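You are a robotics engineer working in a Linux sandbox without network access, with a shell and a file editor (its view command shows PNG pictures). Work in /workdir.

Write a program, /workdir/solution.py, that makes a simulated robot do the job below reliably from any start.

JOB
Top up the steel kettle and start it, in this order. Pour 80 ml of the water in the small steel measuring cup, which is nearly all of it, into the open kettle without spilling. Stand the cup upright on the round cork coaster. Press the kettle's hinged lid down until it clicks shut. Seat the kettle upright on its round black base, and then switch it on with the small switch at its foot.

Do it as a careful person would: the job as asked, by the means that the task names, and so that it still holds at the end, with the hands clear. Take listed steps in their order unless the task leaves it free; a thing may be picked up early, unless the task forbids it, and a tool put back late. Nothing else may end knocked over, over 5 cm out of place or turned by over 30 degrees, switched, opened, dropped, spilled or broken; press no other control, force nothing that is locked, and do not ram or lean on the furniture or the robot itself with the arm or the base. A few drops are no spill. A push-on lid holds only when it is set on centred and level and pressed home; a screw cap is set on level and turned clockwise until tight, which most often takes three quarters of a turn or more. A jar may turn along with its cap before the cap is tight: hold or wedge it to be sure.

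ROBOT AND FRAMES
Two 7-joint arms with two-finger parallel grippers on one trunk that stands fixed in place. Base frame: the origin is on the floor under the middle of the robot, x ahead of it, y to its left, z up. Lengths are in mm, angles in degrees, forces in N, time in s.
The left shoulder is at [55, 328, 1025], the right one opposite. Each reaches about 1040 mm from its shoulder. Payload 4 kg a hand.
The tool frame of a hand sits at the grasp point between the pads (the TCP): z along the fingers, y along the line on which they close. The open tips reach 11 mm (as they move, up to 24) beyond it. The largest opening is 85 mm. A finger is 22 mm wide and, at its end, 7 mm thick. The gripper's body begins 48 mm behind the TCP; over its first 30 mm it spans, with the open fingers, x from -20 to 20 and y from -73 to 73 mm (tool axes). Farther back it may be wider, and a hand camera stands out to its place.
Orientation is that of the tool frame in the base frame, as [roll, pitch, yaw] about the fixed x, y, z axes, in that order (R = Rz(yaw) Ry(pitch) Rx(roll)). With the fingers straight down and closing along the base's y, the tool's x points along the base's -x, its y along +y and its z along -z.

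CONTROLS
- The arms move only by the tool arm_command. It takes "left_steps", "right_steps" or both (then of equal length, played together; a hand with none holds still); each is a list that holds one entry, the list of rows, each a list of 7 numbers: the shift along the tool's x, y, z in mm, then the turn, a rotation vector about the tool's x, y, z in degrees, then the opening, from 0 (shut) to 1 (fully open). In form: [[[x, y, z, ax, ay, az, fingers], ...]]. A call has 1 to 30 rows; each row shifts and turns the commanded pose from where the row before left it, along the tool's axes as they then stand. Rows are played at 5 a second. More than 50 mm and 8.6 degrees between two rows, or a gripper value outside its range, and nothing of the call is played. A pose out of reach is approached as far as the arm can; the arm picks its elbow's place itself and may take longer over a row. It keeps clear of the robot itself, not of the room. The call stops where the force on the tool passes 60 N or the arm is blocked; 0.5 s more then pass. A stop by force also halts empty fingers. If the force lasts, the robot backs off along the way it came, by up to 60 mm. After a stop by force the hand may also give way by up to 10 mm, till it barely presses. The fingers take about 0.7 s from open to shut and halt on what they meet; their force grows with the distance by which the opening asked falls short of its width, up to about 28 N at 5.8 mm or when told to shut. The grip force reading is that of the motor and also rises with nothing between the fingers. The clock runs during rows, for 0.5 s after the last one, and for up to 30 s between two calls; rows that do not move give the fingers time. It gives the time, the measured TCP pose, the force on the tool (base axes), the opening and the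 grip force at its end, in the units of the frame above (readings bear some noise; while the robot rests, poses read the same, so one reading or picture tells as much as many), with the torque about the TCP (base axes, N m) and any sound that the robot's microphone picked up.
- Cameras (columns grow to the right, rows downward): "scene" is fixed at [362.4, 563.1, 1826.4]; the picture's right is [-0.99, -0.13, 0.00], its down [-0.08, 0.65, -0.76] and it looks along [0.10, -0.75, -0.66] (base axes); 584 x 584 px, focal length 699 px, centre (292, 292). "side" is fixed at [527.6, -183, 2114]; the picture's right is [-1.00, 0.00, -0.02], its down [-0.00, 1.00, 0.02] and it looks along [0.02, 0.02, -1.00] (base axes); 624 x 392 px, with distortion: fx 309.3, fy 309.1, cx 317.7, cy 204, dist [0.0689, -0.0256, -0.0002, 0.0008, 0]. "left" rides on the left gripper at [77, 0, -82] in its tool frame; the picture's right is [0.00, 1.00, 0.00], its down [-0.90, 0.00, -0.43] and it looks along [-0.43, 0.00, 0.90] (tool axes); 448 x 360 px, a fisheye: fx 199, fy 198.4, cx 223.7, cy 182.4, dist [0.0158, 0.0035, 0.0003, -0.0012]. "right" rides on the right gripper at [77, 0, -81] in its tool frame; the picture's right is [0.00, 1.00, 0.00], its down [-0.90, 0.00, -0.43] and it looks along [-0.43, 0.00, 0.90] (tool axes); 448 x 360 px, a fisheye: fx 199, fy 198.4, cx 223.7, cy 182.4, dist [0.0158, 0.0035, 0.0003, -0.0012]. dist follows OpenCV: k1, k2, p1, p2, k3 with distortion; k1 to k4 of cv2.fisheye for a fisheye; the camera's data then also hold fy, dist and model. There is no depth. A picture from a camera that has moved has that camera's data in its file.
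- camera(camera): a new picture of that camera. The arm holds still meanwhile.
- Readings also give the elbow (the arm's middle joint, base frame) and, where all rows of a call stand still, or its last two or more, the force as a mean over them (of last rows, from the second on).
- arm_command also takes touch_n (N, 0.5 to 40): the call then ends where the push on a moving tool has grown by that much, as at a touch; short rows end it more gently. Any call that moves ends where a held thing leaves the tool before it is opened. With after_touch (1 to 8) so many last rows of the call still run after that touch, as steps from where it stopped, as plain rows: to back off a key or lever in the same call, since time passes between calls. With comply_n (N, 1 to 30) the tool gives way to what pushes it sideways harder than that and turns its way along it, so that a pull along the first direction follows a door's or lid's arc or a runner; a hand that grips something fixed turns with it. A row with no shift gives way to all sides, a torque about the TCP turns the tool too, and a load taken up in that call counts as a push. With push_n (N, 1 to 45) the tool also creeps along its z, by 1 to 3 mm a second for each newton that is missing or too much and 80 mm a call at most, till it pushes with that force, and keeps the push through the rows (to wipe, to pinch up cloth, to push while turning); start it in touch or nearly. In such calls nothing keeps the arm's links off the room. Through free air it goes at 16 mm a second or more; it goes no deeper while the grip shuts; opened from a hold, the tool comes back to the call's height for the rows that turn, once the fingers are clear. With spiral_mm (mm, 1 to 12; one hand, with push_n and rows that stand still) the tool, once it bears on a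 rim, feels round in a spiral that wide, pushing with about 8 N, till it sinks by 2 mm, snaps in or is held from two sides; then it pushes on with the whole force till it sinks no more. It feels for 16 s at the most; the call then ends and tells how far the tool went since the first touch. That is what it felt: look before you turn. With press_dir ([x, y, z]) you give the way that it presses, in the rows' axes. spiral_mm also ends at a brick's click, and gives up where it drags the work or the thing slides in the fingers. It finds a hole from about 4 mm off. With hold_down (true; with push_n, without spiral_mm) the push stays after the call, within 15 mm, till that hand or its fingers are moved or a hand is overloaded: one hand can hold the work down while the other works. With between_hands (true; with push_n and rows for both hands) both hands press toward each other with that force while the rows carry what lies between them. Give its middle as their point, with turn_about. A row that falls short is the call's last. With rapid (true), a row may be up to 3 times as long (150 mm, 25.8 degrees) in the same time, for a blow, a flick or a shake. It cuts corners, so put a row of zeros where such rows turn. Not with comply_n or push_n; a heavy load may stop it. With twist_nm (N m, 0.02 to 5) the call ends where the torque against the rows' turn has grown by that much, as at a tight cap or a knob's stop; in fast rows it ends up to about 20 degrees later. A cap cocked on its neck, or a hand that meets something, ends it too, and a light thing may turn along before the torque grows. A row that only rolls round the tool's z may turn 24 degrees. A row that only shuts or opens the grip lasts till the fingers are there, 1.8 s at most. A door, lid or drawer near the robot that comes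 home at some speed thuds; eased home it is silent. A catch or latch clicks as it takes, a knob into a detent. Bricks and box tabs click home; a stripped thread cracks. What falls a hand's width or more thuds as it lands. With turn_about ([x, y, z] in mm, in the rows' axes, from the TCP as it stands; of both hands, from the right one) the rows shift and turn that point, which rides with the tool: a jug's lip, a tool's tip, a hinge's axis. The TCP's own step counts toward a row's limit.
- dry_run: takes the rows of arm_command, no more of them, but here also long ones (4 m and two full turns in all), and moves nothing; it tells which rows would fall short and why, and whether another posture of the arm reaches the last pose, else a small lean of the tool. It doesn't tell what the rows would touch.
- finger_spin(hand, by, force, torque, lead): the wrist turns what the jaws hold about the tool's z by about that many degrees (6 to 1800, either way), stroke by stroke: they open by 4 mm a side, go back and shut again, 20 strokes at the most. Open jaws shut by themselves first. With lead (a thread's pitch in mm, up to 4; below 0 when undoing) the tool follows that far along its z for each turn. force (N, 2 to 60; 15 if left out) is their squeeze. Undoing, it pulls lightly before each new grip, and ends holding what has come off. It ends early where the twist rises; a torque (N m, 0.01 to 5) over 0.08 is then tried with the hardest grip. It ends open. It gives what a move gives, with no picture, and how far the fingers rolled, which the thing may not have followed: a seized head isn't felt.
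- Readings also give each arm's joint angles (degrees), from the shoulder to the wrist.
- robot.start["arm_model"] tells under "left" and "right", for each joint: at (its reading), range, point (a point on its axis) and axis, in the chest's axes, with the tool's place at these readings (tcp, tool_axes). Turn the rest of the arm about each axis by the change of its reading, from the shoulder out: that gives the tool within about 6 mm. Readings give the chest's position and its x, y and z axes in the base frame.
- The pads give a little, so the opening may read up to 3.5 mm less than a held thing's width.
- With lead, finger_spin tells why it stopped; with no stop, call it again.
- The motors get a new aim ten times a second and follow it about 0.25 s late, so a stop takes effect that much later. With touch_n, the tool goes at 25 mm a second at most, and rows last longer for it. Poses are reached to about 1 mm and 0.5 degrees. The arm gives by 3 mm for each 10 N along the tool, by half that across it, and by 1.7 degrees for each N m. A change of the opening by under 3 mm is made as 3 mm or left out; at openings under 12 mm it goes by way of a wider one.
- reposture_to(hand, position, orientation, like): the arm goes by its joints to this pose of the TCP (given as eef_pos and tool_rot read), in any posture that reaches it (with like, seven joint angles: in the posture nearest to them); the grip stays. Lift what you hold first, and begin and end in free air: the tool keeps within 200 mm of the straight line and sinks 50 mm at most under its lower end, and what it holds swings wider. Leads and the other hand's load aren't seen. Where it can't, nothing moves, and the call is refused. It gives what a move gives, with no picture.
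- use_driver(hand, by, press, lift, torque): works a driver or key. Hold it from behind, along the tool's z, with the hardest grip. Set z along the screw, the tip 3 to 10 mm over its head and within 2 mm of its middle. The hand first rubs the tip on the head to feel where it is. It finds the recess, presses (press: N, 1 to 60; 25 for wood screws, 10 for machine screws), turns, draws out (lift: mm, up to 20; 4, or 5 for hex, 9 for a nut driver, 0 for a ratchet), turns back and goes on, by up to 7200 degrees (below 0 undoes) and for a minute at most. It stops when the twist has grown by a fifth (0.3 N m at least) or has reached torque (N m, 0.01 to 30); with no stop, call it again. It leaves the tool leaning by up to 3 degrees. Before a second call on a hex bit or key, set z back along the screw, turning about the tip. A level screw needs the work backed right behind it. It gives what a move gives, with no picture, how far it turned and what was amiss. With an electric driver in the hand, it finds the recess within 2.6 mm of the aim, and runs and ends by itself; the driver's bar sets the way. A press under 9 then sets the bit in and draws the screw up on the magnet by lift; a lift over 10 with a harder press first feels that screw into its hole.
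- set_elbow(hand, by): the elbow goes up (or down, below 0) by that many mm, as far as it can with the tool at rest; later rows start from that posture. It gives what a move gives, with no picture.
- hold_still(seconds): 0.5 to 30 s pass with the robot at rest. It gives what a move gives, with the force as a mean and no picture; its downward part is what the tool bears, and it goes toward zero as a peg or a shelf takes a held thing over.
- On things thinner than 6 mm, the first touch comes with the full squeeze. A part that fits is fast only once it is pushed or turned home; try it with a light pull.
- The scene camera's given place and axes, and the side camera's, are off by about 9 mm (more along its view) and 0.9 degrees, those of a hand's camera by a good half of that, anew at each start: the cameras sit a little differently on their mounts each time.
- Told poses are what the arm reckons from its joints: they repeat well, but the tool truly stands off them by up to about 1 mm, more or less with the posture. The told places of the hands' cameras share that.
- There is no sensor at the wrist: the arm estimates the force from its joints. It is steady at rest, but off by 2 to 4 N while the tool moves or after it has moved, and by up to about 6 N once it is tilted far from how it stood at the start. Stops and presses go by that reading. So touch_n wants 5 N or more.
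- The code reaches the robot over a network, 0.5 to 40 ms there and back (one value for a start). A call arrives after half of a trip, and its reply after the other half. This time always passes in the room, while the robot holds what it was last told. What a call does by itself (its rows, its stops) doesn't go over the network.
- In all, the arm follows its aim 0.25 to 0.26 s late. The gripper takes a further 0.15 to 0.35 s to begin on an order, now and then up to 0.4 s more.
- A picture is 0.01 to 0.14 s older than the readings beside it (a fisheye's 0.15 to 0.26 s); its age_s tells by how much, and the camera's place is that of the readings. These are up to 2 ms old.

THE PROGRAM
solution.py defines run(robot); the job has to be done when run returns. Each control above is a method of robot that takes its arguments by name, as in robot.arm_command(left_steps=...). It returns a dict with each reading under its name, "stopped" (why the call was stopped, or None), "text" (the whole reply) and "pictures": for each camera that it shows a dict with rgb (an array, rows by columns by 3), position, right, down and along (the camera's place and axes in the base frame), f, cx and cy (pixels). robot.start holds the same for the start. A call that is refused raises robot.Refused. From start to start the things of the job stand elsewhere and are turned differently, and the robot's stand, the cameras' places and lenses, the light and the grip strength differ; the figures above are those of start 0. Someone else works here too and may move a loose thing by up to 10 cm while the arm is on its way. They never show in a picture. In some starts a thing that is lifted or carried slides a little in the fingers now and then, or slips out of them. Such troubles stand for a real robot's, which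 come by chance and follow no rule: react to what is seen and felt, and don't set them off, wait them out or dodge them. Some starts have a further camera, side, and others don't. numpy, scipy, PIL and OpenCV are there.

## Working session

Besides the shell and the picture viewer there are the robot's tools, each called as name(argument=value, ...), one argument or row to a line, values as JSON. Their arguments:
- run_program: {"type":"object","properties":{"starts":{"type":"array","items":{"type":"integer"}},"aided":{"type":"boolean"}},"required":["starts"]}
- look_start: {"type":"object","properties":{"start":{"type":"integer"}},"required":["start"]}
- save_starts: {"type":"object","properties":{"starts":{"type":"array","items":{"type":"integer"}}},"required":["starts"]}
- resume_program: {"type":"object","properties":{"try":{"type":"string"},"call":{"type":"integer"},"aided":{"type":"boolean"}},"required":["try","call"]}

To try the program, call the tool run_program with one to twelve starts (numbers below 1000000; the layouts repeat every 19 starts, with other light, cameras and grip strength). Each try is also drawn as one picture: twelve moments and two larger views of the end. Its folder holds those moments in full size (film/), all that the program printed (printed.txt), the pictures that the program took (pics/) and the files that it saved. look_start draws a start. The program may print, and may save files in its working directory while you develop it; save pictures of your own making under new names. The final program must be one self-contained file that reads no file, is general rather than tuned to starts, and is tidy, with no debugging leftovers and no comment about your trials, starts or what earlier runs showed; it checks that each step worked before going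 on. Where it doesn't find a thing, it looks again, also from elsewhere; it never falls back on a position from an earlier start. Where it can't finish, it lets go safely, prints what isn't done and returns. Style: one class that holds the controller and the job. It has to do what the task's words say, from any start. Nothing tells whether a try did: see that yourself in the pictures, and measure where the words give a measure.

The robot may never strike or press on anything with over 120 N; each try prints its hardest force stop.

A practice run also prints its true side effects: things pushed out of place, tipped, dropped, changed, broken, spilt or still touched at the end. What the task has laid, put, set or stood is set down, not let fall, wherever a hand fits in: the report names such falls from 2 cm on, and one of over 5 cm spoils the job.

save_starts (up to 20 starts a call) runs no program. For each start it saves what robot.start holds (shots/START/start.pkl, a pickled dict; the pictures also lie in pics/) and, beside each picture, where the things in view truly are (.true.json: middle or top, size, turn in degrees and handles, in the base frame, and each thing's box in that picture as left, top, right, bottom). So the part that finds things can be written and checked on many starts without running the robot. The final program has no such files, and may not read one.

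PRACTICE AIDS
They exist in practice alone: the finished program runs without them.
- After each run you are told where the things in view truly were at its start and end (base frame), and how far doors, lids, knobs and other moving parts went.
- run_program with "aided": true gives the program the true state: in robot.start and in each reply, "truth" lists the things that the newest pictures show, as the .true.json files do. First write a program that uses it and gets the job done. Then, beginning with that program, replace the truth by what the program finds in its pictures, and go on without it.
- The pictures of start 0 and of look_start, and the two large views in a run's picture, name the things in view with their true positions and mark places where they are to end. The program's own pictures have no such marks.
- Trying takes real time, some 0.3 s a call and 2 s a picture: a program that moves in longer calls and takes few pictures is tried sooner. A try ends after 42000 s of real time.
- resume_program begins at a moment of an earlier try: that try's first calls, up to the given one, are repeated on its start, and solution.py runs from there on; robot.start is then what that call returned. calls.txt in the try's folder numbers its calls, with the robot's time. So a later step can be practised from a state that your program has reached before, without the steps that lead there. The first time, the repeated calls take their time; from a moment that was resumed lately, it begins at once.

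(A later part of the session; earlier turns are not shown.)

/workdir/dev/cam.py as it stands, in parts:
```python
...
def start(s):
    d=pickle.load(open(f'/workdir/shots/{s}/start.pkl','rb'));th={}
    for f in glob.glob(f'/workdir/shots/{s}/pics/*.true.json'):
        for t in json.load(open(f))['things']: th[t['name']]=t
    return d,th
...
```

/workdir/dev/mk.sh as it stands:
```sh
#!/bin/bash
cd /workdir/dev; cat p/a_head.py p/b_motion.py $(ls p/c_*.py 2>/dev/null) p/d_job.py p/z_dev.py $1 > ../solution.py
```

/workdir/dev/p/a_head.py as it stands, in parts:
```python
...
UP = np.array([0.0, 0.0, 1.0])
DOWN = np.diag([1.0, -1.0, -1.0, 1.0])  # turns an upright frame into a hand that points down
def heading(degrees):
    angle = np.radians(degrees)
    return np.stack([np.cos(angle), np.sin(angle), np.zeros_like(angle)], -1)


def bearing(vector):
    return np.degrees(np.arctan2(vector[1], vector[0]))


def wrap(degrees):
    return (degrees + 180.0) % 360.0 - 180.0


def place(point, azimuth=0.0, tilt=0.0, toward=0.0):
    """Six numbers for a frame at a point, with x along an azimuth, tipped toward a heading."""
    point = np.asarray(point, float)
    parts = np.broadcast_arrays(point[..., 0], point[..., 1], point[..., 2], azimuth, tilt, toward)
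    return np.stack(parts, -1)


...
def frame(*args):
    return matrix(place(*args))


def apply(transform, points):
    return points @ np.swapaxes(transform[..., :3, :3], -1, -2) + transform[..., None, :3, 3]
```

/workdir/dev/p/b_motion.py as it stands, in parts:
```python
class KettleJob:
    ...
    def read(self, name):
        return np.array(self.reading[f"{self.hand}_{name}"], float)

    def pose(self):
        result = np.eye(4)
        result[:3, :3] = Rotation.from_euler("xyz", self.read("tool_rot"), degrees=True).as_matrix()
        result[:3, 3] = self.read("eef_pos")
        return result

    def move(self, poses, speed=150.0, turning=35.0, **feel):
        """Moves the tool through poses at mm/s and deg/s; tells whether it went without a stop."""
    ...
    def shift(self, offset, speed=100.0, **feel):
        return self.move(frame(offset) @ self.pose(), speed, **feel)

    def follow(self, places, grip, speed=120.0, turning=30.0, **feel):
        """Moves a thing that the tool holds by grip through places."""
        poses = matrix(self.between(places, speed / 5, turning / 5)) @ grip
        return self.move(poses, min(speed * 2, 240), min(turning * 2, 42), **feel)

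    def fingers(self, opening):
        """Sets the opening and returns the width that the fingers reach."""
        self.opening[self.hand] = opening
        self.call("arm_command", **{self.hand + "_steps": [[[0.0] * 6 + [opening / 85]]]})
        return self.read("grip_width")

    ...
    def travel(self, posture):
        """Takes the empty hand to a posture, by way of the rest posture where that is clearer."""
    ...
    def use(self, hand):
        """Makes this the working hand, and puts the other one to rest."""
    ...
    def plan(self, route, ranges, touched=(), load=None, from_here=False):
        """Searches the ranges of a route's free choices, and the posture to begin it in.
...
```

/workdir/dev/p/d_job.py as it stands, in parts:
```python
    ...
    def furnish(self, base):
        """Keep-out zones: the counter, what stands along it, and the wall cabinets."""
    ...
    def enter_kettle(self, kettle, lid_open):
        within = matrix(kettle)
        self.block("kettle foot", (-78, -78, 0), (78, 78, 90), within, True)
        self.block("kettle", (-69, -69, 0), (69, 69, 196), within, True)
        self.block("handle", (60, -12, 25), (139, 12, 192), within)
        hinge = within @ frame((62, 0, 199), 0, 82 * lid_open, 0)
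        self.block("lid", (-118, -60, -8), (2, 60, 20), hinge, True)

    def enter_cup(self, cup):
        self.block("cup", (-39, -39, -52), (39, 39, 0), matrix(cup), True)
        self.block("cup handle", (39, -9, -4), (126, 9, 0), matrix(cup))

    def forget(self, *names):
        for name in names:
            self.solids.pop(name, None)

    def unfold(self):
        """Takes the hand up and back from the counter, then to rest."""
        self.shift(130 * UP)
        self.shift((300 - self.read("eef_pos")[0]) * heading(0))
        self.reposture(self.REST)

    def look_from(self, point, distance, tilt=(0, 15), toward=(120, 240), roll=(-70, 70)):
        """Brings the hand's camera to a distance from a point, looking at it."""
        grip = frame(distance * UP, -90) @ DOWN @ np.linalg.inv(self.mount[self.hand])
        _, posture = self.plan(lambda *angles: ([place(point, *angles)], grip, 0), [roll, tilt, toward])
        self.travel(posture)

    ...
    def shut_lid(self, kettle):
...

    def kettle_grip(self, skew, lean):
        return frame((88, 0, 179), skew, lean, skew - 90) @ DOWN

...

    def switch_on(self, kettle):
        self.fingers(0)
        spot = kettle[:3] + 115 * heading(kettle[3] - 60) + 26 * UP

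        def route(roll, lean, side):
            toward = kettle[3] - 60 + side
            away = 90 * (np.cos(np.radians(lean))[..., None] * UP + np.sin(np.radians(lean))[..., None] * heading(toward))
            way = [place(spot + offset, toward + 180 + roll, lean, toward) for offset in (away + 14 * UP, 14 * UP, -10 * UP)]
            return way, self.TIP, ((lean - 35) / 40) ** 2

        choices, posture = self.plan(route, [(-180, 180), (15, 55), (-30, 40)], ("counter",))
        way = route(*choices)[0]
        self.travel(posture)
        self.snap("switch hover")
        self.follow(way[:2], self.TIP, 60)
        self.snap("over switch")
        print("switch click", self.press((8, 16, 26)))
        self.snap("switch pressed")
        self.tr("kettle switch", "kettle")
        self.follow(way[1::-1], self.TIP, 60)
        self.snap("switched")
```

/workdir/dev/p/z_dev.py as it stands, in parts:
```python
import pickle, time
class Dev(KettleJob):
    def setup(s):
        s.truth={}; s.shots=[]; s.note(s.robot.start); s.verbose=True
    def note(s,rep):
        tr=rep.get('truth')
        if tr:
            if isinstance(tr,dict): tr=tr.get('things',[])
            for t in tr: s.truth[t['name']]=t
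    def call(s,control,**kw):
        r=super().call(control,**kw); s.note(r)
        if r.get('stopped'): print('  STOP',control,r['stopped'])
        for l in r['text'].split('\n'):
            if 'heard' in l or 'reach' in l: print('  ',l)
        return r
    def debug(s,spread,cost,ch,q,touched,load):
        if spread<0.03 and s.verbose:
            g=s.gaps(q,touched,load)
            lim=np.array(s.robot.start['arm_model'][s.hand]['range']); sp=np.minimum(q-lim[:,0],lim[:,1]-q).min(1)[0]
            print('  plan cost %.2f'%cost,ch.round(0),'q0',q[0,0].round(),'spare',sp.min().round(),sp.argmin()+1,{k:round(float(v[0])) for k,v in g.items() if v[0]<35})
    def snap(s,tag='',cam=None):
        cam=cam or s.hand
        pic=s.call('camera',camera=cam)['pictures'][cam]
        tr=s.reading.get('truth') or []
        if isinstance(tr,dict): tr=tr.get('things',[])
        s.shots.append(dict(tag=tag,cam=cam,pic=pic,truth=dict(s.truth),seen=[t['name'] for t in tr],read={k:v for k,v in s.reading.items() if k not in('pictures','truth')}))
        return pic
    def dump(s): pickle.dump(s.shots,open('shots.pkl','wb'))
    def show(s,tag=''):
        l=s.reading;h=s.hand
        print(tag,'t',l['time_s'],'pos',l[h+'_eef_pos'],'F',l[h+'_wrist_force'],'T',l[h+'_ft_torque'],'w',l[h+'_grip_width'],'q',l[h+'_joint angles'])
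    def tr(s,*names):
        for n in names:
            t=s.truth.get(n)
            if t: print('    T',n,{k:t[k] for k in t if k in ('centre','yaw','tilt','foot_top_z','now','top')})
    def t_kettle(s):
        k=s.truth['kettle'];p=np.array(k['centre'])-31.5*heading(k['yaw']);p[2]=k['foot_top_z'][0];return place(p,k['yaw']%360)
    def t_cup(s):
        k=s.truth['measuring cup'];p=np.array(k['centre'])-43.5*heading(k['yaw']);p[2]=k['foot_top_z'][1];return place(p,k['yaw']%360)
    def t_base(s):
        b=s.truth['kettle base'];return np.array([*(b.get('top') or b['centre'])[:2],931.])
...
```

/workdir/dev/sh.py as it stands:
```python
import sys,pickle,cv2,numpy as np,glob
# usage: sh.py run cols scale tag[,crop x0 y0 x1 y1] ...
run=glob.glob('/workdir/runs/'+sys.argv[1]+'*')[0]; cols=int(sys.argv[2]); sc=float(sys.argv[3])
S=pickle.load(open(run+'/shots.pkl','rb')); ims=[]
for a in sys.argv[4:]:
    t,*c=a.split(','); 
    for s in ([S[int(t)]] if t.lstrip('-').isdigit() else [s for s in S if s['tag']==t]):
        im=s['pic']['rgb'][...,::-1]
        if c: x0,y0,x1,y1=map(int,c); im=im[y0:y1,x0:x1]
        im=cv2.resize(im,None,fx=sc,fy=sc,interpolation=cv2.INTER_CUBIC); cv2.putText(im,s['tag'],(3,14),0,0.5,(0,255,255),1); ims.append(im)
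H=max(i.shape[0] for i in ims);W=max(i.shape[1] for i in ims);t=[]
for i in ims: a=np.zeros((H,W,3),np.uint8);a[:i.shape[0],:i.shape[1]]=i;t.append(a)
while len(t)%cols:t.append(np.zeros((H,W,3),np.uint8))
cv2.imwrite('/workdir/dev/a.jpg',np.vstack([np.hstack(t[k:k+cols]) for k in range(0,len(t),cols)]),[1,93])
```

run_program(
  starts=[0],
  aided=true,
)

```text
start 0: the program ran to its end; ended at 245 s after 129 calls; force stops 0; side effects: kettle tipped; spilled 585 ml or g; kettle base was pushed out of place; kettle was dropped, not set down; something was spilt; picture: runs/010_start0/film.png
truly, at the start (base frame, mm): measuring cup middle [484.0, -205.0, 940.0], turned -1.0 degrees; kettle middle [515.0, -399.0, 1012.0], turned -133.0 degrees; cork coaster middle [504.0, -3.0, 916.0], turned 170.0 degrees; kettle lid middle [500.0, -415.0, 1170.0], turned to 81.9 degrees (shut 0.0, open 82.0); kettle base top [841.0, -416.0, 931.0], turned 180.0 degrees; kettle switch middle [428.0, -351.0, 936.0], turned to -0.0 degrees (shut 0.0, open 14.0); knotted salt sachet middle [525.0, 435.0, 955.0], turned 180.0 degrees; blender base dial middle [717.0, -232.0, 984.0], turned to 0.0 degrees (shut 0.0, open 140.0); crumpled freezer bag middle [620.0, 590.0, 931.0], turned 180.0 degrees; broccoli floret middle [732.0, 137.0, 1052.0], turned -104.0 degrees; coffee maker brew button middle [460.0, -750.0, 1186.0], slid to -0.0 (shut 0.0, open 3.0); broccoli floret middle [752.0, 158.0, 1008.0], turned -107.0 degrees; small cutting board middle [610.0, 635.0, 916.0], turned -180.0 degrees; broccoli floret middle [733.0, 101.0, 1013.0], turned -31.0 degrees
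truly, at the end (base frame, mm): measuring cup middle [513.0, 39.0, 945.0], turned 83.0 degrees; kettle middle [215.0, -311.0, 56.0], turned 55.0 degrees; cork coaster middle [501.0, -16.0, 917.0], turned 171.0 degrees; kettle lid middle [114.0, -277.0, 57.0], turned to 2.9 degrees (shut 0.0, open 82.0); kettle base top [940.0, -398.0, 931.0], turned 155.0 degrees; kettle switch middle [306.0, -295.0, 140.0], turned to -0.0 degrees (shut 0.0, open 14.0); knotted salt sachet middle [525.0, 435.0, 955.0], turned 180.0 degrees
truly, parts that move: kettle lid turns from 0 (shut) to 82 (open) degrees: 81.9 at the start, -0 to 81.9 on the way, 2.9 at the end; kettle switch turns from 0 (shut) to 14 (open) degrees: -0 at the start, -0 to -0 on the way, -0 at the end; blender base dial turns from 0 (shut) to 140 (open) degrees: 0 at the start, 0 to 0 on the way, 0 at the end; coffee maker brew button slides from 0 (shut) to 3 (open) mm: -0 at the start, -0 to -0 on the way, -0 at the end; breakfast top drawer slides from 0 (shut) to 400 (open) mm: 0 at the start, 0 to 0 on the way, 0 at the end; coffee maker lid turns from 0 (shut) to 100 (open) degrees: -0 at the start, -0 to -0 on the way, -0 at the end; toaster browning dial turns from 0 (shut) to 250 (open) degrees: 100 at the start, 100 to 100 on the way, 100 at the end; toaster lever slides from 0 (shut) to 74 (open) mm: -0 at the start, -0 to -0 on the way, -0 at the end
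  2. 81.  1. 70. -0.] spare 47.0 6 {}
  plan cost 2.47 [ 29.  72. 229.] q0 [ 80.   2.  39. 138.  78.  75. 132.] spare 5.0 4 {'left appliances': 1, 'right appliances': 17}
kettle grip 24.8
lifted t 196.2 pos [463.8, -449.5, 1128.6] F [0.6, -4.6, -12.9] T [-0.31, 0.76, 0.28] w 24.4 q [55.9, -0.2, 31.0, 133.6, 86.8, 65.3, 141.8]
    T kettle {'centre': [505.0, -434.0, 1040.0], 'yaw': -163.0, 'tilt': 9, 'foot_top_z': [923.0, 1157.0]}
over base t 205.3 pos [783.2, -483.3, 1129.8] F [-3.6, -2.3, -12.8] T [-0.93, 0.33, 0.64] w 29.3 q [131.7, -34.4, 128.5, 99.6, 140.3, 25.7, 149.6]
    T kettle {'centre': [776.0, -442.0, 1043.0], 'yaw': -116.0, 'tilt': 22, 'foot_top_z': [903.0, 1182.0]}
  STOP arm_command stopped in row 15 (right hand): the force on the tool changed by as much as was asked; the commanded pose now lies on the row's line, as far along as the tool got
down t 208.9 pos [782.8, -485.2, 1112.7] F [-1.7, -3.8, -10.6] T [-0.95, 0.23, 0.86] w 26.5 q [130.7, -37.3, 126.3, 101.5, 144.4, 29.8, 148.0]
    T kettle {'centre': [782.0, -438.0, 1029.0], 'yaw': -110.0, 'tilt': 13, 'foot_top_z': [907.0, 1151.0]}
    T kettle {'centre': [719.0, -433.0, 1026.0], 'yaw': -119.0, 'tilt': 9, 'foot_top_z': [913.0, 1140.0]}
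base [ 841. -416.  931.] K [ 734.27150304 -405.44947923  913.          241.            0.
    0.        ]
  plan cost 0.03 [ -5.  24. 171.] q0 [-5.  1.  1. 97.  1. 33.  1.] spare 48.0 4 {}
   heard: thud, thud
  plan cost 0.21 [-42.  36.  -7.] q0 [-11.   6.  -2. 112.  -4.  27. -36.] spare 31.0 4 {'kettle foot': 32}
press t 234.0 pos [605.2, -406.2, 942.5] F [0.2, -1.8, 1.7] T [0.1, -0.01, 0.22] w 0.0 q [-10.5, 21.0, -2.2, 114.2, -3.0, 9.5, -36.6]
  STOP arm_command stopped in row 9 (right hand): the force on the tool changed by as much as was asked; the commanded pose now lies on the row's line, as far along as the tool got
press t 236.4 pos [604.9, -406.1, 940.2] F [0.0, -1.8, 2.7] T [0.02, -0.01, 0.22] w 0.0 q [-10.6, 21.1, -2.3, 115.1, -3.2, 7.9, -36.4]
  STOP arm_command stopped in row 12 (right hand): the force on the tool changed by as much as was asked; the commanded pose now lies on the row's line, as far along as the tool got
press t 239.4 pos [604.8, -406.0, 940.2] F [-0.6, -1.6, 4.0] T [-0.04, 0.04, 0.21] w 0.0 q [-10.0, 21.1, -1.7, 115.1, -3.3, 7.9, -36.5]
switch click False
    T kettle switch {'centre': [306.0, -295.0, 140.0], 'now': -0.0}
    T kettle {'centre': [215.0, -311.0, 56.0], 'yaw': 55.0, 'tilt': 96, 'foot_top_z': [-70.0, 182.0]}
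```

```bash
cd /workdir && head -32 runs/010_start0/printed.txt | cut -c1-220; python dev/sh.py 010 4 0.75 'lid pressed' 'base' 'kettle shut' 'kettle hover' 'kettle open' 'kettle grip' 'kettle lifted' 'over base'
```

```text
  plan cost 0.12 [ 44.  15. 120.] q0 [-10.   1.   2.  68. -10.  87.  58.] spare 30.0 6 {}
  plan cost 0.05 [ 14.   0. 122.] q0 [  1.  -9. -16. 117.  -1.  46.  -3.] spare 28.0 4 {}
  plan cost 0.25 [94.  0.  0. -2.] q0 [  4.  22. -18.  82.   7.  76. -23.] spare 41.0 6 {}
turn grip 17.6
  plan cost 0.81 [58. 98. 81. 16. 97.] q0 [-14.  47. -70. 107.  -6.  11.  61.] spare 34.0 4 {'kettle': 9}
cup grip 18.3
  plan cost 0.76 [104.  70.  20.  77.] q0 [-13.  52. -68. 110.  -1.   5.  60.] spare 35.0 4 {'kettle': 9}
  plan cost 0.18 [80.] q0 [ -4.  38. -60.  76.  -4.  33.  44.] spare 54.0 4 {}
    T measuring cup {'centre': [513.0, 39.0, 945.0], 'yaw': 82.0, 'tilt': 0, 'foot_top_z': [919.0, 971.0]}
    T cork coaster {'centre': [501.0, -16.0, 917.0], 'yaw': 171.0, 'tilt': 0, 'foot_top_z': [914.0, 919.0]}
  plan cost 0.10 [-11.  15. 120.] q0 [  3.  -5. -13.  81.  24.  77. -24.] spare 40.0 6 {}
  plan cost 0.48 [ 3. 36.  7. -5.] q0 [-13. -10.  20.  85. -19.  78.  44.] spare 12.0 6 {'lid': 20}
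  STOP arm_command stopped in row 17 (right hand): the force on the tool changed by as much as was asked; the commanded pose now lies on the row's line, as far along as the tool got
   heard: click
press t 167.7 pos [559.4, -428.0, 1165.8] F [-0.9, -0.7, 0.1] T [0.03, -0.27, 0.09] w 0.0 q [-4.4, 22.7, 15.0, 56.8, -8.9, 94.4, 27.6]
lid click True
    T kettle {'centre': [518.0, -438.0, 1012.0], 'yaw': -167.0, 'tilt': 0, 'foot_top_z': [914.0, 1110.0]}
    T kettle lid {'centre': [545.0, -433.0, 1113.0], 'now': -0.0}
  plan cost 0.06 [-29.  15. 207.] q0 [ -6.  30.   2.  59.   1.  55. -25.] spare 57.0 4 {}
  plan cost 0.03 [-11.   4. 156.] q0 [-9. -1.  2. 81.  1. 70. -0.] spare 47.0 6 {}
  plan cost 2.47 [ 29.  72. 229.] q0 [ 80.   2.  39. 138.  78.  75. 132.] spare 5.0 4 {'left appliances': 1, 'right appliances': 17}
kettle grip 24.8
lifted t 196.2 pos [463.8, -449.5, 1128.6] F [0.6, -4.6, -12.9] T [-0.31, 0.76, 0.28] w 24.4 q [55.9, -0.2, 31.0, 133.6, 86.8, 65.3, 141.8]
    T kettle {'centre': [505.0, -434.0, 1040.0], 'yaw': -163.0, 'tilt': 9, 'foot_top_z': [923.0, 1157.0]}
over base t 205.3 pos [783.2, -483.3, 1129.8] F [-3.6, -2.3, -12.8] T [-0.93, 0.33, 0.64] w 29.3 q [131.7, -34.4, 128.5, 99.6, 140.3, 25.7, 149.6]
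    T kettle {'centre': [776.0, -442.0, 1043.0], 'yaw': -116.0, 'tilt': 22, 'foot_top_z': [903.0, 1182.0]}
  STOP arm_command stopped in row 15 (right hand): the force on the tool changed by as much as was asked; the commanded pose now lies on the row's line, as far along as the tool got
down t 208.9 pos [782.8, -485.2, 1112.7] F [-1.7, -3.8, -10.6] T [-0.95, 0.23, 0.86] w 26.5 q [130.7, -37.3, 126.3, 101.5, 144.4, 29.8, 148.0]
    T kettle {'centre': [782.0, -438.0, 1029.0], 'yaw': -110.0, 'tilt': 13, 'foot_top_z': [907.0, 1151.0]}
    T kettle {'centre': [719.0, -433.0, 1026.0], 'yaw': -119.0, 'tilt': 9, 'foot_top_z': [913.0, 1140.0]}
base [ 841. -416.  931.] K [ 734.27150304 -405.44947923  913.          241.            0.
    0.        ]
```

View /workdir/dev/a.jpg

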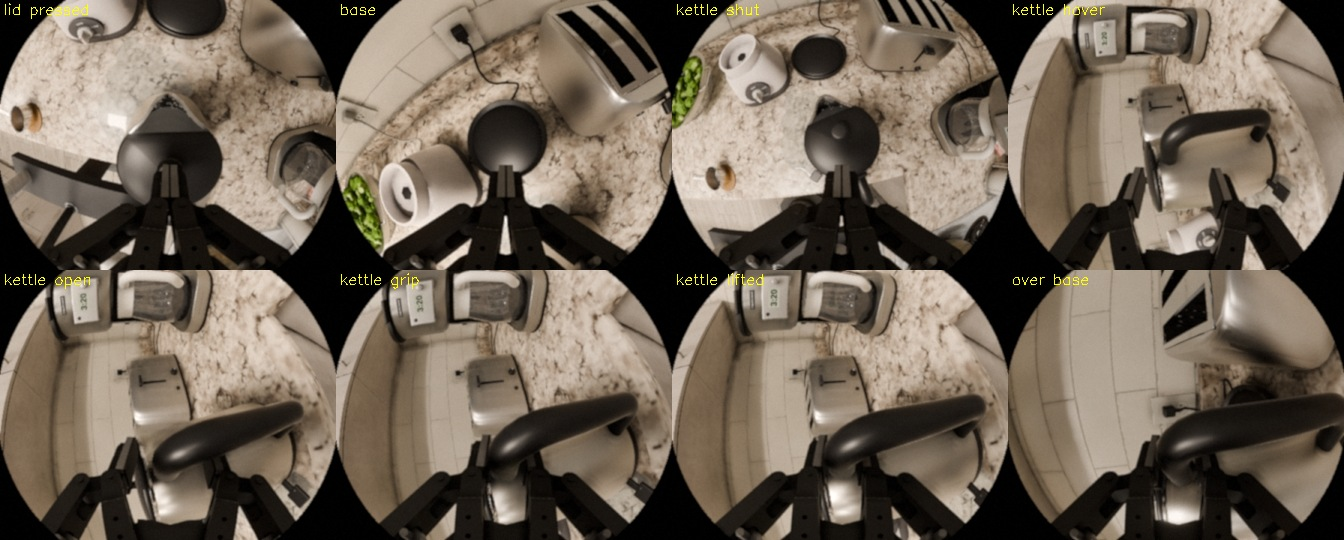

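```bash
cd /workdir && cat > dev/tl.py <<'E'
import sys,pickle,glob
run=glob.glob('/workdir/runs/'+sys.argv[1]+'*')[0]
S=pickle.load(open(run+'/shots.pkl','rb')); last={}
for s in S:
    out=''
    for n in sys.argv[2:] or ('kettle','measuring cup','cork coaster','kettle base'):
        t=s['truth'].get(n)
        if not t: continue
        v=([round(x) for x in (t.get('centre') or t.get('top'))],t.get('yaw'),t.get('tilt'))
        if last.get(n)!=v: out+=f' | {n} {v}'
        last[n]=v
    if out: print(s['read']['time_s'],s['tag'],[round(x) for x in s['read'][s['cam']+'_eef_pos']] if s['cam']!='scene' else '',out)
E
python dev/tl.py 010; python dev/sh.py 010 4 0.75 'cup hover' 'cup lifted' beside over poured after 'over coaster' 'left on coaster'
```

```text
23.5 survey [328, 329, 1292]  | kettle ([515, -399, 1012], -133.0, 0) | measuring cup ([484, -205, 940], -1.0, 0) | cork coaster ([504, -3, 916], 170.0, 0) | kettle base ([841, -416, 931], 180.0, None)
74.5 turned [437, -138, 964]  | measuring cup ([439, -159, 940], 94.0, 0)
94.6 cup lifted [437, -126, 980]  | measuring cup ([440, -159, 956], 94.0, 0)
99.3 beside [552, -157, 1170]  | measuring cup ([559, -184, 1138], 104.0, 10)
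101.9 over [588, -291, 1170]  | kettle ([521, -435, 1012], -167.0, 0) | measuring cup ([597, -316, 1137], 105.0, 13) | kettle base ([841, -416, 925], -150.0, 0)
121.8 poured [576, -292, 1144]  | kettle ([518, -438, 1012], -167.0, 0) | measuring cup ([607, -320, 1150], 100.0, 82)
131.2 after [553, -156, 1171]  | measuring cup ([563, -181, 1138], 105.0, 13) | kettle base ([841, -416, 931], 180.0, None)
134.6 over coaster [517, 72, 1060]  | measuring cup ([515, 45, 1026], 81.0, 13)
138.5 on coaster [517, 72, 969]  | measuring cup ([514, 39, 947], 80.0, 5) | cork coaster ([502, -16, 917], 170.0, 0)
141.4 left on coaster [516, 72, 1024]  | measuring cup ([513, 39, 945], 82.0, 0) | cork coaster ([501, -16, 917], 171.0, 0)
149.2 kettle top2 [480, -331, 1272]  | measuring cup ([513, 39, 945], 83.0, 0)
163.6 over knob [559, -428, 1178]  | kettle base ([841, -416, 925], -150.0, 0)
175.3 kettle shut [506, -420, 1231]  | kettle base ([841, -416, 931], 180.0, None)
192.2 kettle open [462, -450, 1093]  | kettle base ([841, -416, 925], -150.0, 0)
193.6 kettle grip [462, -451, 1094]  | kettle ([515, -435, 1012], -159.0, 0)
196.2 kettle lifted [464, -450, 1129]  | kettle ([505, -434, 1040], -163.0, 9)
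200.0 kettle front [555, -487, 1131]  | kettle ([580, -449, 1043], -130.0, 9)
205.3 over base [783, -483, 1130]  | kettle ([776, -442, 1043], -116.0, 22) | kettle base ([921, -424, 925], -157.0, 0)
208.9 on base [783, -485, 1113]  | kettle ([782, -438, 1029], -110.0, 13) | kettle base ([940, -409, 925], -168.0, 0)
212.3 released [716, -468, 1124]  | kettle ([719, -433, 1026], -119.0, 9) | kettle base ([940, -398, 925], -175.0, 0)
222.7 seated [612, -389, 1202]  | kettle ([215, -311, 56], 55.0, 96)
245.0 end [328, -328, 1293]  | kettle base ([940, -398, 931], 155.0, None)
```

View /workdir/dev/a.jpg

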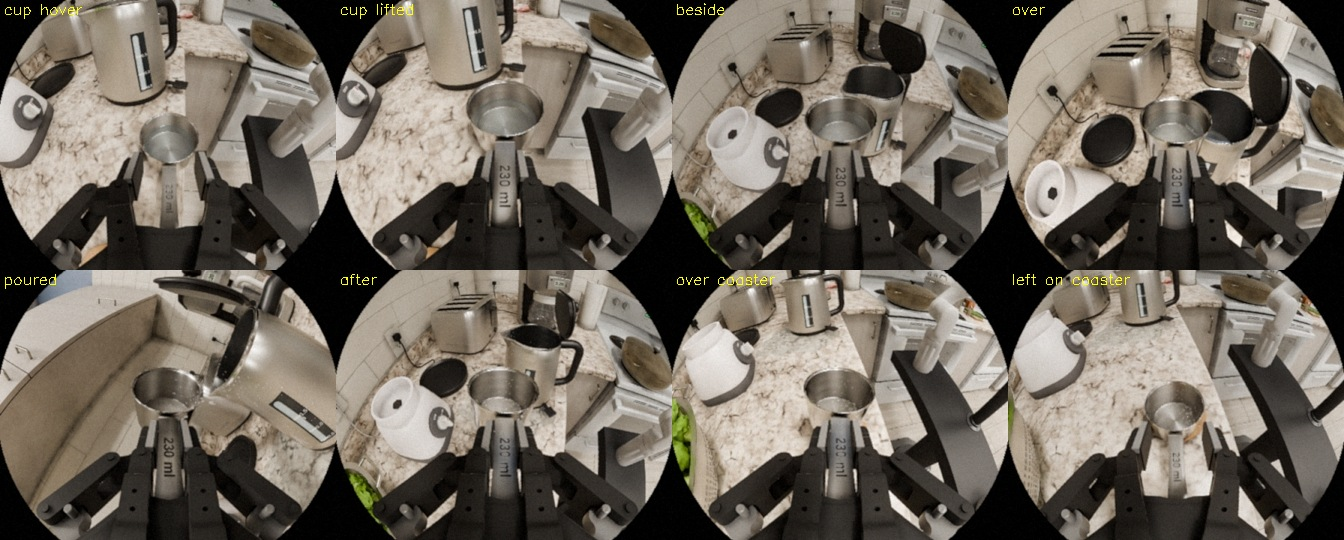

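```bash
cd /workdir && sed -n '48,62p' runs/010_start0/calls.txt | cut -c1-150; python - <<'E'
import pickle
for r in ('010_start0','009_start1','007_start2'):
    S=pickle.load(open(f'/workdir/runs/{r}/shots.pkl','rb'))
    print(r,[(s['read']['left_grip_width'],s['read']['left_finger_force']) for s in S if s['cam']=='left'][4:10],[(s['read']['right_grip_width'],s['read']['right_finger_force']) for s in S if s['tag'].startswith('kettle')][-3:])
E
```

```text
48 99.3 s arm_command
49 99.3 s camera
50 101.9 s arm_command
51 101.9 s camera
52 105.2 s arm_command
53 110.8 s arm_command
54 116.3 s arm_command
55 117.3 s arm_command
56 121.8 s hold_still
57 121.8 s camera
58 127.0 s arm_command
59 129.7 s arm_command
60 131.2 s hold_still
61 131.3 s camera
62 134.6 s arm_command
010_start0 [(45.2, 0.1), (18.3, 27.5), (18.3, 27.5), (18.3, 27.2), (18.3, 27.9), (18.3, 27.5)] [(24.8, 28.2), (24.4, 27.4), (24.4, 27.3)]
009_start1 [(18.4, 26.8), (18.4, 27.2), (18.4, 26.7), (18.4, 26.5), (18.4, 26.1), (18.4, 26.3)] []
007_start2 [(18.4, 45.0), (18.4, 44.3), (18.4, 44.9), (18.4, 44.2), (18.4, 44.5), (18.4, 44.7)] []
```

```bash
cd /workdir && sed -n '41,48p' runs/010_start0/calls.txt | cut -c1-150; python - <<'E'
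import pickle
S=pickle.load(open(f'/workdir/runs/010_start0/shots.pkl','rb'))
t=S[-1]['truth']
print([k for k in t]); 
for k in ('blender base','toaster','colander'): print(t.get(k))
E
cat > dev/e9.py <<'E'
def run(robot):
    s0=pickle.loads(open('/workdir/shots/0/start.pkl','rb').read()) if False else None
    d=Dev(robot); d.hand='left'; d.opening['left']=0
    try:
        for i in range(4):
            d.call('hold_still',seconds=2); d.snap('hold'); d.tr('measuring cup')
        for i in range(7):
            d.shift((14,-4,25),80); d.snap('up'); d.tr('measuring cup')
        for i in range(3):
            d.shift((-80,60,0),150); d.shift((80,-60,0),150); d.snap('up'); d.tr('measuring cup')
    finally: d.dump()
E
python - <<'E'
s=open('/workdir/dev/p/z_dev.py').read()
s=s.replace("class Dev(KettleJob):\n","""class Dev(KettleJob):
    def __init__(s,robot):
        import os
        if 'right' not in robot.start.get('pictures',{}) or 'left' not in robot.start.get('pictures',{}):
            st=dict(robot.start); st['pictures']={h:robot.camera(camera=h)['pictures'][h] for h in ('left','right')}
            if 'arm_model' not in st: st['arm_model']=MODEL
            robot.start=st
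        super().__init__(robot)
""")
import pickle
m=pickle.load(open('/workdir/shots/0/start.pkl','rb'))['arm_model']
s=s.replace("import pickle, time\n","import pickle, time\nMODEL=%r\n"%m)
open('/workdir/dev/p/z_dev.py','w').write(s)
E
dev/mk.sh e9.py
```

```text
41 89.8 s arm_command
42 89.9 s camera
43 91.4 s arm_command
44 91.5 s camera
45 92.6 s arm_command
46 94.6 s hold_still
47 94.7 s camera
48 99.3 s arm_command
['measuring cup', 'kettle', 'cork coaster', 'kettle lid', 'kettle base', 'kettle switch', 'knotted salt sachet', 'blender base dial', 'crumpled freezer bag', 'broccoli floret', 'coffee maker brew button', 'small cutting board', 'blender base', 'breakfast top drawer', 'coffee maker lid', 'coffee carafe', 'toaster browning dial', 'toaster lever', 'toaster', 'toaster cancel button', 'kettle base plug', 'kettle base cord', 'blender base cord', 'blender base plug', 'coffee maker']
{'name': 'blender base', 'centre': [815.0, -215.0, 996.0], 'size': [192.0, 192.0, 165.0], 'yaw': -80.0, 'tilt': 0, 'foot_top_z': [914.0, 1079.0]}
{'name': 'toaster', 'centre': [858.0, -696.0, 1006.0], 'size': [290.0, 230.0, 185.0], 'yaw': -92.0, 'tilt': 0, 'foot_top_z': [914.0, 1099.0]}
None
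```

resume_program(
  try="010_start0",
  call=47,
  aided=true,
)

```text
start 0: the program ran to its end; ended at 121 s after 33 calls; force stops 0; side effects: measuring cup is still touched; picture: runs/011_start0/film.png
truly, at the start (base frame, mm): measuring cup middle [484.0, -205.0, 940.0], turned -1.0 degrees; kettle middle [515.0, -399.0, 1012.0], turned -133.0 degrees; cork coaster middle [504.0, -3.0, 916.0], turned 170.0 degrees; kettle lid middle [500.0, -415.0, 1170.0], turned to 81.9 degrees (shut 0.0, open 82.0); kettle base top [841.0, -416.0, 931.0], turned 180.0 degrees; kettle switch middle [428.0, -351.0, 936.0], turned to -0.0 degrees (shut 0.0, open 14.0); knotted salt sachet middle [525.0, 435.0, 955.0], turned 180.0 degrees; blender base dial middle [717.0, -232.0, 984.0], turned to 0.0 degrees (shut 0.0, open 140.0); crumpled freezer bag middle [620.0, 590.0, 931.0], turned 180.0 degrees; broccoli floret middle [732.0, 137.0, 1052.0], turned -104.0 degrees; coffee maker brew button middle [460.0, -750.0, 1186.0], slid to -0.0 (shut 0.0, open 3.0); broccoli floret middle [752.0, 158.0, 1008.0], turned -107.0 degrees; small cutting board middle [610.0, 635.0, 916.0], turned -180.0 degrees; broccoli floret middle [733.0, 101.0, 1013.0], turned -31.0 degrees
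truly, at the end (base frame, mm): measuring cup middle [537.0, -182.0, 1122.0], turned 94.0 degrees; kettle middle [515.0, -399.0, 1012.0], turned -133.0 degrees; cork coaster middle [504.0, -3.0, 916.0], turned 170.0 degrees; kettle lid middle [500.0, -415.0, 1170.0], turned to 81.9 degrees (shut 0.0, open 82.0); kettle base top [841.0, -416.0, 931.0], turned 180.0 degrees; kettle switch middle [428.0, -351.0, 936.0], turned to -0.0 degrees (shut 0.0, open 14.0); blender base dial middle [717.0, -232.0, 984.0], turned to 0.0 degrees (shut 0.0, open 140.0); broccoli floret middle [761.0, 21.0, 1022.0], turned 12.0 degrees; broccoli floret middle [791.0, -6.0, 1037.0], turned 105.0 degrees; broccoli floret middle [762.0, 66.0, 1032.0], turned -129.0 degrees; blender base middle [815.0, -215.0, 996.0], turned -80.0 degrees; broccoli floret middle [750.0, 57.0, 988.0], turned 165.0 degrees; broccoli floret middle [780.0, 22.0, 981.0], turned -123.0 degrees; broccoli floret middle [733.0, 101.0, 1013.0], turned -31.0 degrees; broccoli floret middle [824.0, -4.0, 1005.0], turned -75.0 degrees; broccoli floret middle [732.0, 137.0, 1052.0], turned -104.0 degrees
truly, parts that move: kettle lid turns from 0 (shut) to 82 (open) degrees: 81.9 at the start, 81.9 to 81.9 on the way, 81.9 at the end; kettle switch turns from 0 (shut) to 14 (open) degrees: -0 at the start, -0 to -0 on the way, -0 at the end; blender base dial turns from 0 (shut) to 140 (open) degrees: 0 at the start, 0 to 0 on the way, 0 at the end; coffee maker brew button slides from 0 (shut) to 3 (open) mm: -0 at the start, -0 to -0 on the way, -0 at the end; breakfast top drawer slides from 0 (shut) to 400 (open) mm: 0 at the start, 0 to 0 on the way, 0 at the end
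    T measuring cup {'centre': [440.0, -159.0, 956.0], 'yaw': 94.0, 'tilt': 0, 'foot_top_z': [929.0, 982.0]}
    T measuring cup {'centre': [440.0, -159.0, 955.0], 'yaw': 94.0, 'tilt': 0, 'foot_top_z': [929.0, 982.0]}
    T measuring cup {'centre': [440.0, -158.0, 955.0], 'yaw': 94.0, 'tilt': 0, 'foot_top_z': [929.0, 982.0]}
    T measuring cup {'centre': [440.0, -158.0, 955.0], 'yaw': 94.0, 'tilt': 0, 'foot_top_z': [929.0, 982.0]}
    T measuring cup {'centre': [453.0, -163.0, 980.0], 'yaw': 94.0, 'tilt': 1, 'foot_top_z': [954.0, 1007.0]}
    T measuring cup {'centre': [467.0, -167.0, 1005.0], 'yaw': 94.0, 'tilt': 1, 'foot_top_z': [979.0, 1032.0]}
    T measuring cup {'centre': [482.0, -171.0, 1030.0], 'yaw': 94.0, 'tilt': 1, 'foot_top_z': [1004.0, 1057.0]}
    T measuring cup {'centre': [495.0, -175.0, 1055.0], 'yaw': 94.0, 'tilt': 1, 'foot_top_z': [1028.0, 1082.0]}
    T measuring cup {'centre': [509.0, -178.0, 1080.0], 'yaw': 94.0, 'tilt': 1, 'foot_top_z': [1053.0, 1107.0]}
    T measuring cup {'centre': [523.0, -182.0, 1105.0], 'yaw': 94.0, 'tilt': 1, 'foot_top_z': [1078.0, 1132.0]}
    T measuring cup {'centre': [538.0, -186.0, 1130.0], 'yaw': 94.0, 'tilt': 1, 'foot_top_z': [1103.0, 1157.0]}
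    T measuring cup {'centre': [537.0, -182.0, 1122.0], 'yaw': 94.0, 'tilt': 10, 'foot_top_z': [1082.0, 1162.0]}
    T measuring cup {'centre': [538.0, -182.0, 1122.0], 'yaw': 94.0, 'tilt': 10, 'foot_top_z': [1082.0, 1162.0]}
    T measuring cup {'centre': [537.0, -182.0, 1122.0], 'yaw': 94.0, 'tilt': 10, 'foot_top_z': [1082.0, 1162.0]}
```

```bash
cd /workdir && python - <<'E'
s=open('dev/p/d_job.py').read()
a=s.index('    def kettle_grip'); b=s.index('    def switch_on')
s=s[:a]+'''    def kettle_grip(self, skew, rise):
        """From the side onto the handle's top bar, one pad flat above it and one below."""
        return frame((self.GR, 0, 179), 0, self.GP, 0) @ frame(0 * UP, 0, rise, 90) @ frame(0 * UP, skew, 90, skew - 90) @ DOWN

    GR, GP = 86, 0

    def turn_kettle(self, kettle):
        """Turns the kettle where it stands, so that its handle points to the robot."""
        self.fingers(55)

        def route(azimuth, lean):
            above = kettle[:3] + 70 * UP
            return ([place(above, kettle[3]), kettle, place(kettle[:3], azimuth), place(above, azimuth)],
                    frame((98, 0, 182), 180, lean, 0) @ DOWN, ((azimuth - 178) / 30) ** 2)

        self.forget("kettle foot", "kettle", "handle", "lid")
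        choices, posture = self.plan(route, [(165, 195), (5, 40)], ("counter",), self.KETTLE_POINTS)
        (above, down, turned, clear), grip, _ = route(*choices)
        self.enter_kettle(kettle, 0)
        self.travel(posture)
        self.snap("kturn hover")
        self.follow([above, down], grip, touch_n=12)
        print("turn grip", self.fingers(0))
        self.follow([down, turned], grip, turning=20)
        self.fingers(55)
        self.follow([turned, clear], grip)
        self.snap("kturned")

    def carrying_way(self, kettle, base, azimuth, early):
        height = base[2] + 24
        lifted = place((*kettle[:2], height), kettle[3])
        way = [place((max(kettle[0], base[0] - back), base[1] - 4, height), kettle[3] + (azimuth - kettle[3]) * share)
               for back, share in ((230, early), (120, (1 + early) / 2))]
        return [kettle, lifted] + way + [place((*base[:2], height), azimuth), place(base, azimuth)]

    def seat_kettle(self, kettle, base):
        self.use("right")
        self.fingers(55)

        def route(skew, rise, azimuth, early):
            back = np.concatenate([70 * heading(kettle[3] + skew - 90), np.zeros(np.shape(skew) + (3,))], -1)
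            return ([kettle + back] + self.carrying_way(kettle, base, azimuth, early), self.kettle_grip(skew, rise),
                    ((skew - 22) / 30) ** 2 + (rise / 30) ** 2 + ((azimuth - 220) / 20) ** 2)

        self.forget("kettle foot", "kettle", "handle", "lid")
        choices, posture = self.plan(route, [(8, 32), (0, 18), (208, 232), (0, 1)], ("counter",), self.KETTLE_POINTS)
        (before, *way), grip, _ = route(*choices)
        self.enter_kettle(kettle, 0)
        self.travel(posture)
        self.snap("kettle hover")
        self.follow([before, kettle], grip, touch_n=12)
        self.snap("kettle open")
        print("kettle grip", self.fingers(0), self.read("finger_force"))
        self.snap("kettle grip"); self.inhand(grip)
        self.follow(way[:2], grip, 30)
        self.follow(way[1:2], grip, 30)
        self.snap("kettle lifted"); self.inhand(grip)
        self.follow(way[1:4], grip, 70, 20)
        self.snap("kettle front"); self.inhand(grip)
        self.follow(way[3:5], grip, 70, 20)
        self.follow(way[4:5], grip, 20)
        self.show("over base")
        self.snap("over base"); self.inhand(grip)
        self.shift(-35 * UP, 10, touch_n=11)
        self.show("down")
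        self.snap("on base"); self.inhand(grip)
        self.fingers(55)
        self.snap("released"); self.inhand(grip)
        self.move(self.pose() @ frame(-70 * UP), 60)
        self.snap("retreated"); self.inhand(grip)

'''+s[b:]
open('dev/p/d_job.py','w').write(s)
s=open('dev/p/z_dev.py').read()
s+='''    def inhand(s,grip):
        k=s.truth['kettle']; T=s.pose()@np.linalg.inv(grip); Ti=np.linalg.inv(T)
        print('    in hand',s.shots[-1]['tag'],'centre',(apply(Ti,np.array([k['centre']]))[0]-(31.5,0,98)).round(1),'dyaw',round(float(wrap(k['yaw']-bearing(T[:3,0]))),1),'tilt',k['tilt'],'foot',k['foot_top_z'][0],'w',s.read('grip_width'),'handtilt',round(np.degrees(np.arccos(min(1,T[2,2]))),1))
'''
open('dev/p/z_dev.py','w').write(s)
E
cat > dev/e10.py <<'E'
def run(robot):
    d=Dev(robot)
    try:
        for d.hand in ('left','right'): d.unfold()
        d.use('right'); d.snap('survey')
        d.furnish(d.t_base()); K=d.t_kettle(); C=d.t_cup(); d.enter_kettle(K,1); d.enter_cup(C)
        d.look_from(K[:3]+196*UP,280); d.snap('kettle top'); K=d.t_kettle(); d.enter_kettle(K,1)
        d.shut_lid(K); d.tr('kettle','kettle lid'); d.fingers(85)
        B=d.t_base(); d.look_from(B,330,tilt=(15,35)); d.snap('base'); B=d.t_base()
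        d.look_from(K[:3]+196*UP,230); d.snap('kettle shut'); K=d.t_kettle(); d.enter_kettle(K,0)
        if K[3]>205: d.turn_kettle(K); K=d.t_kettle(); d.enter_kettle(K,0); print(K)
        d.seat_kettle(K,B); K=d.t_kettle(); d.enter_kettle(K,0); print('base',d.t_base(),'K',K.round(1))
        d.look_from(K[:3]+100*UP,330,tilt=(20,40)); d.snap('seated')
        d.switch_on(K)
        d.travel(d.REST); d.snap('end'); d.snap('scene','scene')
    finally: d.dump()
E
dev/mk.sh e10.py
```

```text
(no output)
```

run_program(
  starts=[0],
  aided=true,
)

```text
start 0: the program crashed; ended at 82 s after 39 calls; force stops 0; side effects: none; picture: runs/012_start0/film.png
truly, at the start (base frame, mm): measuring cup middle [484.0, -205.0, 940.0], turned -1.0 degrees; kettle middle [515.0, -399.0, 1012.0], turned -133.0 degrees; cork coaster middle [504.0, -3.0, 916.0], turned 170.0 degrees; kettle lid middle [500.0, -415.0, 1170.0], turned to 81.9 degrees (shut 0.0, open 82.0); kettle base top [841.0, -416.0, 931.0], turned 180.0 degrees; kettle switch middle [428.0, -351.0, 936.0], turned to -0.0 degrees (shut 0.0, open 14.0); knotted salt sachet middle [525.0, 435.0, 955.0], turned 180.0 degrees; blender base dial middle [717.0, -232.0, 984.0], turned to 0.0 degrees (shut 0.0, open 140.0); crumpled freezer bag middle [620.0, 590.0, 931.0], turned 180.0 degrees; broccoli floret middle [732.0, 137.0, 1052.0], turned -104.0 degrees; coffee maker brew button middle [460.0, -750.0, 1186.0], slid to -0.0 (shut 0.0, open 3.0); broccoli floret middle [752.0, 158.0, 1008.0], turned -107.0 degrees; small cutting board middle [610.0, 635.0, 916.0], turned -180.0 degrees; broccoli floret middle [733.0, 101.0, 1013.0], turned -31.0 degrees
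truly, at the end (base frame, mm): measuring cup middle [484.0, -205.0, 940.0], turned -1.0 degrees; kettle middle [504.0, -374.0, 1012.0], turned 179.0 degrees; cork coaster middle [504.0, -3.0, 916.0], turned 170.0 degrees; kettle lid middle [532.0, -375.0, 1113.0], turned to -0.0 degrees (shut 0.0, open 82.0); kettle base top [841.0, -416.0, 931.0], turned 180.0 degrees; kettle switch middle [481.0, -277.0, 936.0], turned to 0.0 degrees (shut 0.0, open 14.0); blender base dial middle [717.0, -232.0, 984.0], turned to 0.0 degrees (shut 0.0, open 140.0); coffee maker brew button middle [460.0, -750.0, 1186.0], slid to -0.0 (shut 0.0, open 3.0); knotted salt sachet middle [525.0, 435.0, 955.0], turned 180.0 degrees
truly, parts that move: kettle lid turns from 0 (shut) to 82 (open) degrees: 81.9 at the start, -0 to 81.9 on the way, -0 at the end; kettle switch turns from 0 (shut) to 14 (open) degrees: -0 at the start, -0 to -0 on the way, 0 at the end; blender base dial turns from 0 (shut) to 140 (open) degrees: 0 at the start, 0 to 0 on the way, 0 at the end; coffee maker brew button slides from 0 (shut) to 3 (open) mm: -0 at the start, -0 to -0 on the way, -0 at the end; coffee maker lid turns from 0 (shut) to 100 (open) degrees: -0 at the start, -0 to -0 on the way, -0 at the end; toaster lever slides from 0 (shut) to 74 (open) mm: -0 at the start, -0 to -0 on the way, -0 at the end; toaster browning dial turns from 0 (shut) to 250 (open) degrees: 100 at the start, 100 to 100 on the way, 100 at the end; toaster cancel button slides from 0 (shut) to 2 (open) mm: -0 at the start, -0 to -0 on the way, -0 at the end
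  plan cost 0.12 [ 44.  15. 120.] q0 [-10.   1.   2.  68. -10.  87.  58.] spare 30.0 6 {}
  plan cost 0.60 [ 10.  38.   5. -13.] q0 [-24.   3.  26.  75. -40.  96.  88.] spare 11.0 6 {'lid': 22}
  STOP arm_command stopped in row 18 (right hand): the force on the tool changed by as much as was asked; the commanded pose now lies on the row's line, as far along as the tool got
   heard: click
press t 50.2 pos [543.9, -368.4, 1165.2] F [1.2, -0.3, 0.1] T [0.07, 0.11, -0.04] w 0.0 q [1.9, 20.9, 15.4, 59.4, -9.8, 96.0, 55.1]
lid click True
    T kettle {'centre': [515.0, -399.0, 1012.0], 'yaw': -133.0, 'tilt': 0, 'foot_top_z': [914.0, 1110.0]}
    T kettle lid {'centre': [534.0, -379.0, 1113.0], 'now': -0.0}
  plan cost 0.06 [-37.  16. 209.] q0 [ -2.  31.   7.  58.   0.  57. -33.] spare 56.0 4 {}
  plan cost 0.02 [ -6.   8. 176.] q0 [-2. -8.  4. 90.  0. 64. -0.] spare 53.0 6 {}
  plan cost 0.22 [178.  10.] q0 [-23.  13.  -0.  71.  -9.  93.  69.] spare 24.0 6 {'cup': 33}
turn grip 23.7
[ 535.4952024 -374.5497508  914.         179.           0.
    0.       ]
  plan cost 7.11 [  8.   5. 220.   1.] q0 [ 57.  40.  20.  99.  53. 101. 131.] spare 16.0 6 {'left appliances': 15, 'right appliances': 32, 'cup': -19, 'cup handle': 13}
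Traceback (most recent call last):
  File "solution.py", line 635, in run
    d.seat_kettle(K,B); K=d.t_kettle(); d.enter_kettle(K,0); print('base',d.t_base(),'K',K.round(1))
    ~~~~~~~~~~~~~^^^^^
  File "solution.py", line 522, in seat_kettle
    choices, posture = self.plan(route, [(8, 32), (0, 18), (208, 232), (0, 1)], ("counter",), self.KETTLE_POINTS)
                       ~~~~~~~~~^^^^^^^^^^^^^^^^^^^^^^^^^^^^^^^^^^^^^^^^^^^^^^^^^^^^^^^^^^^^^^^^^^^^^^^^^^^^^^^^^
  File "solution.py", line 261, in plan
    raise RuntimeError("no clear way was found")
RuntimeError: no clear way was found
```

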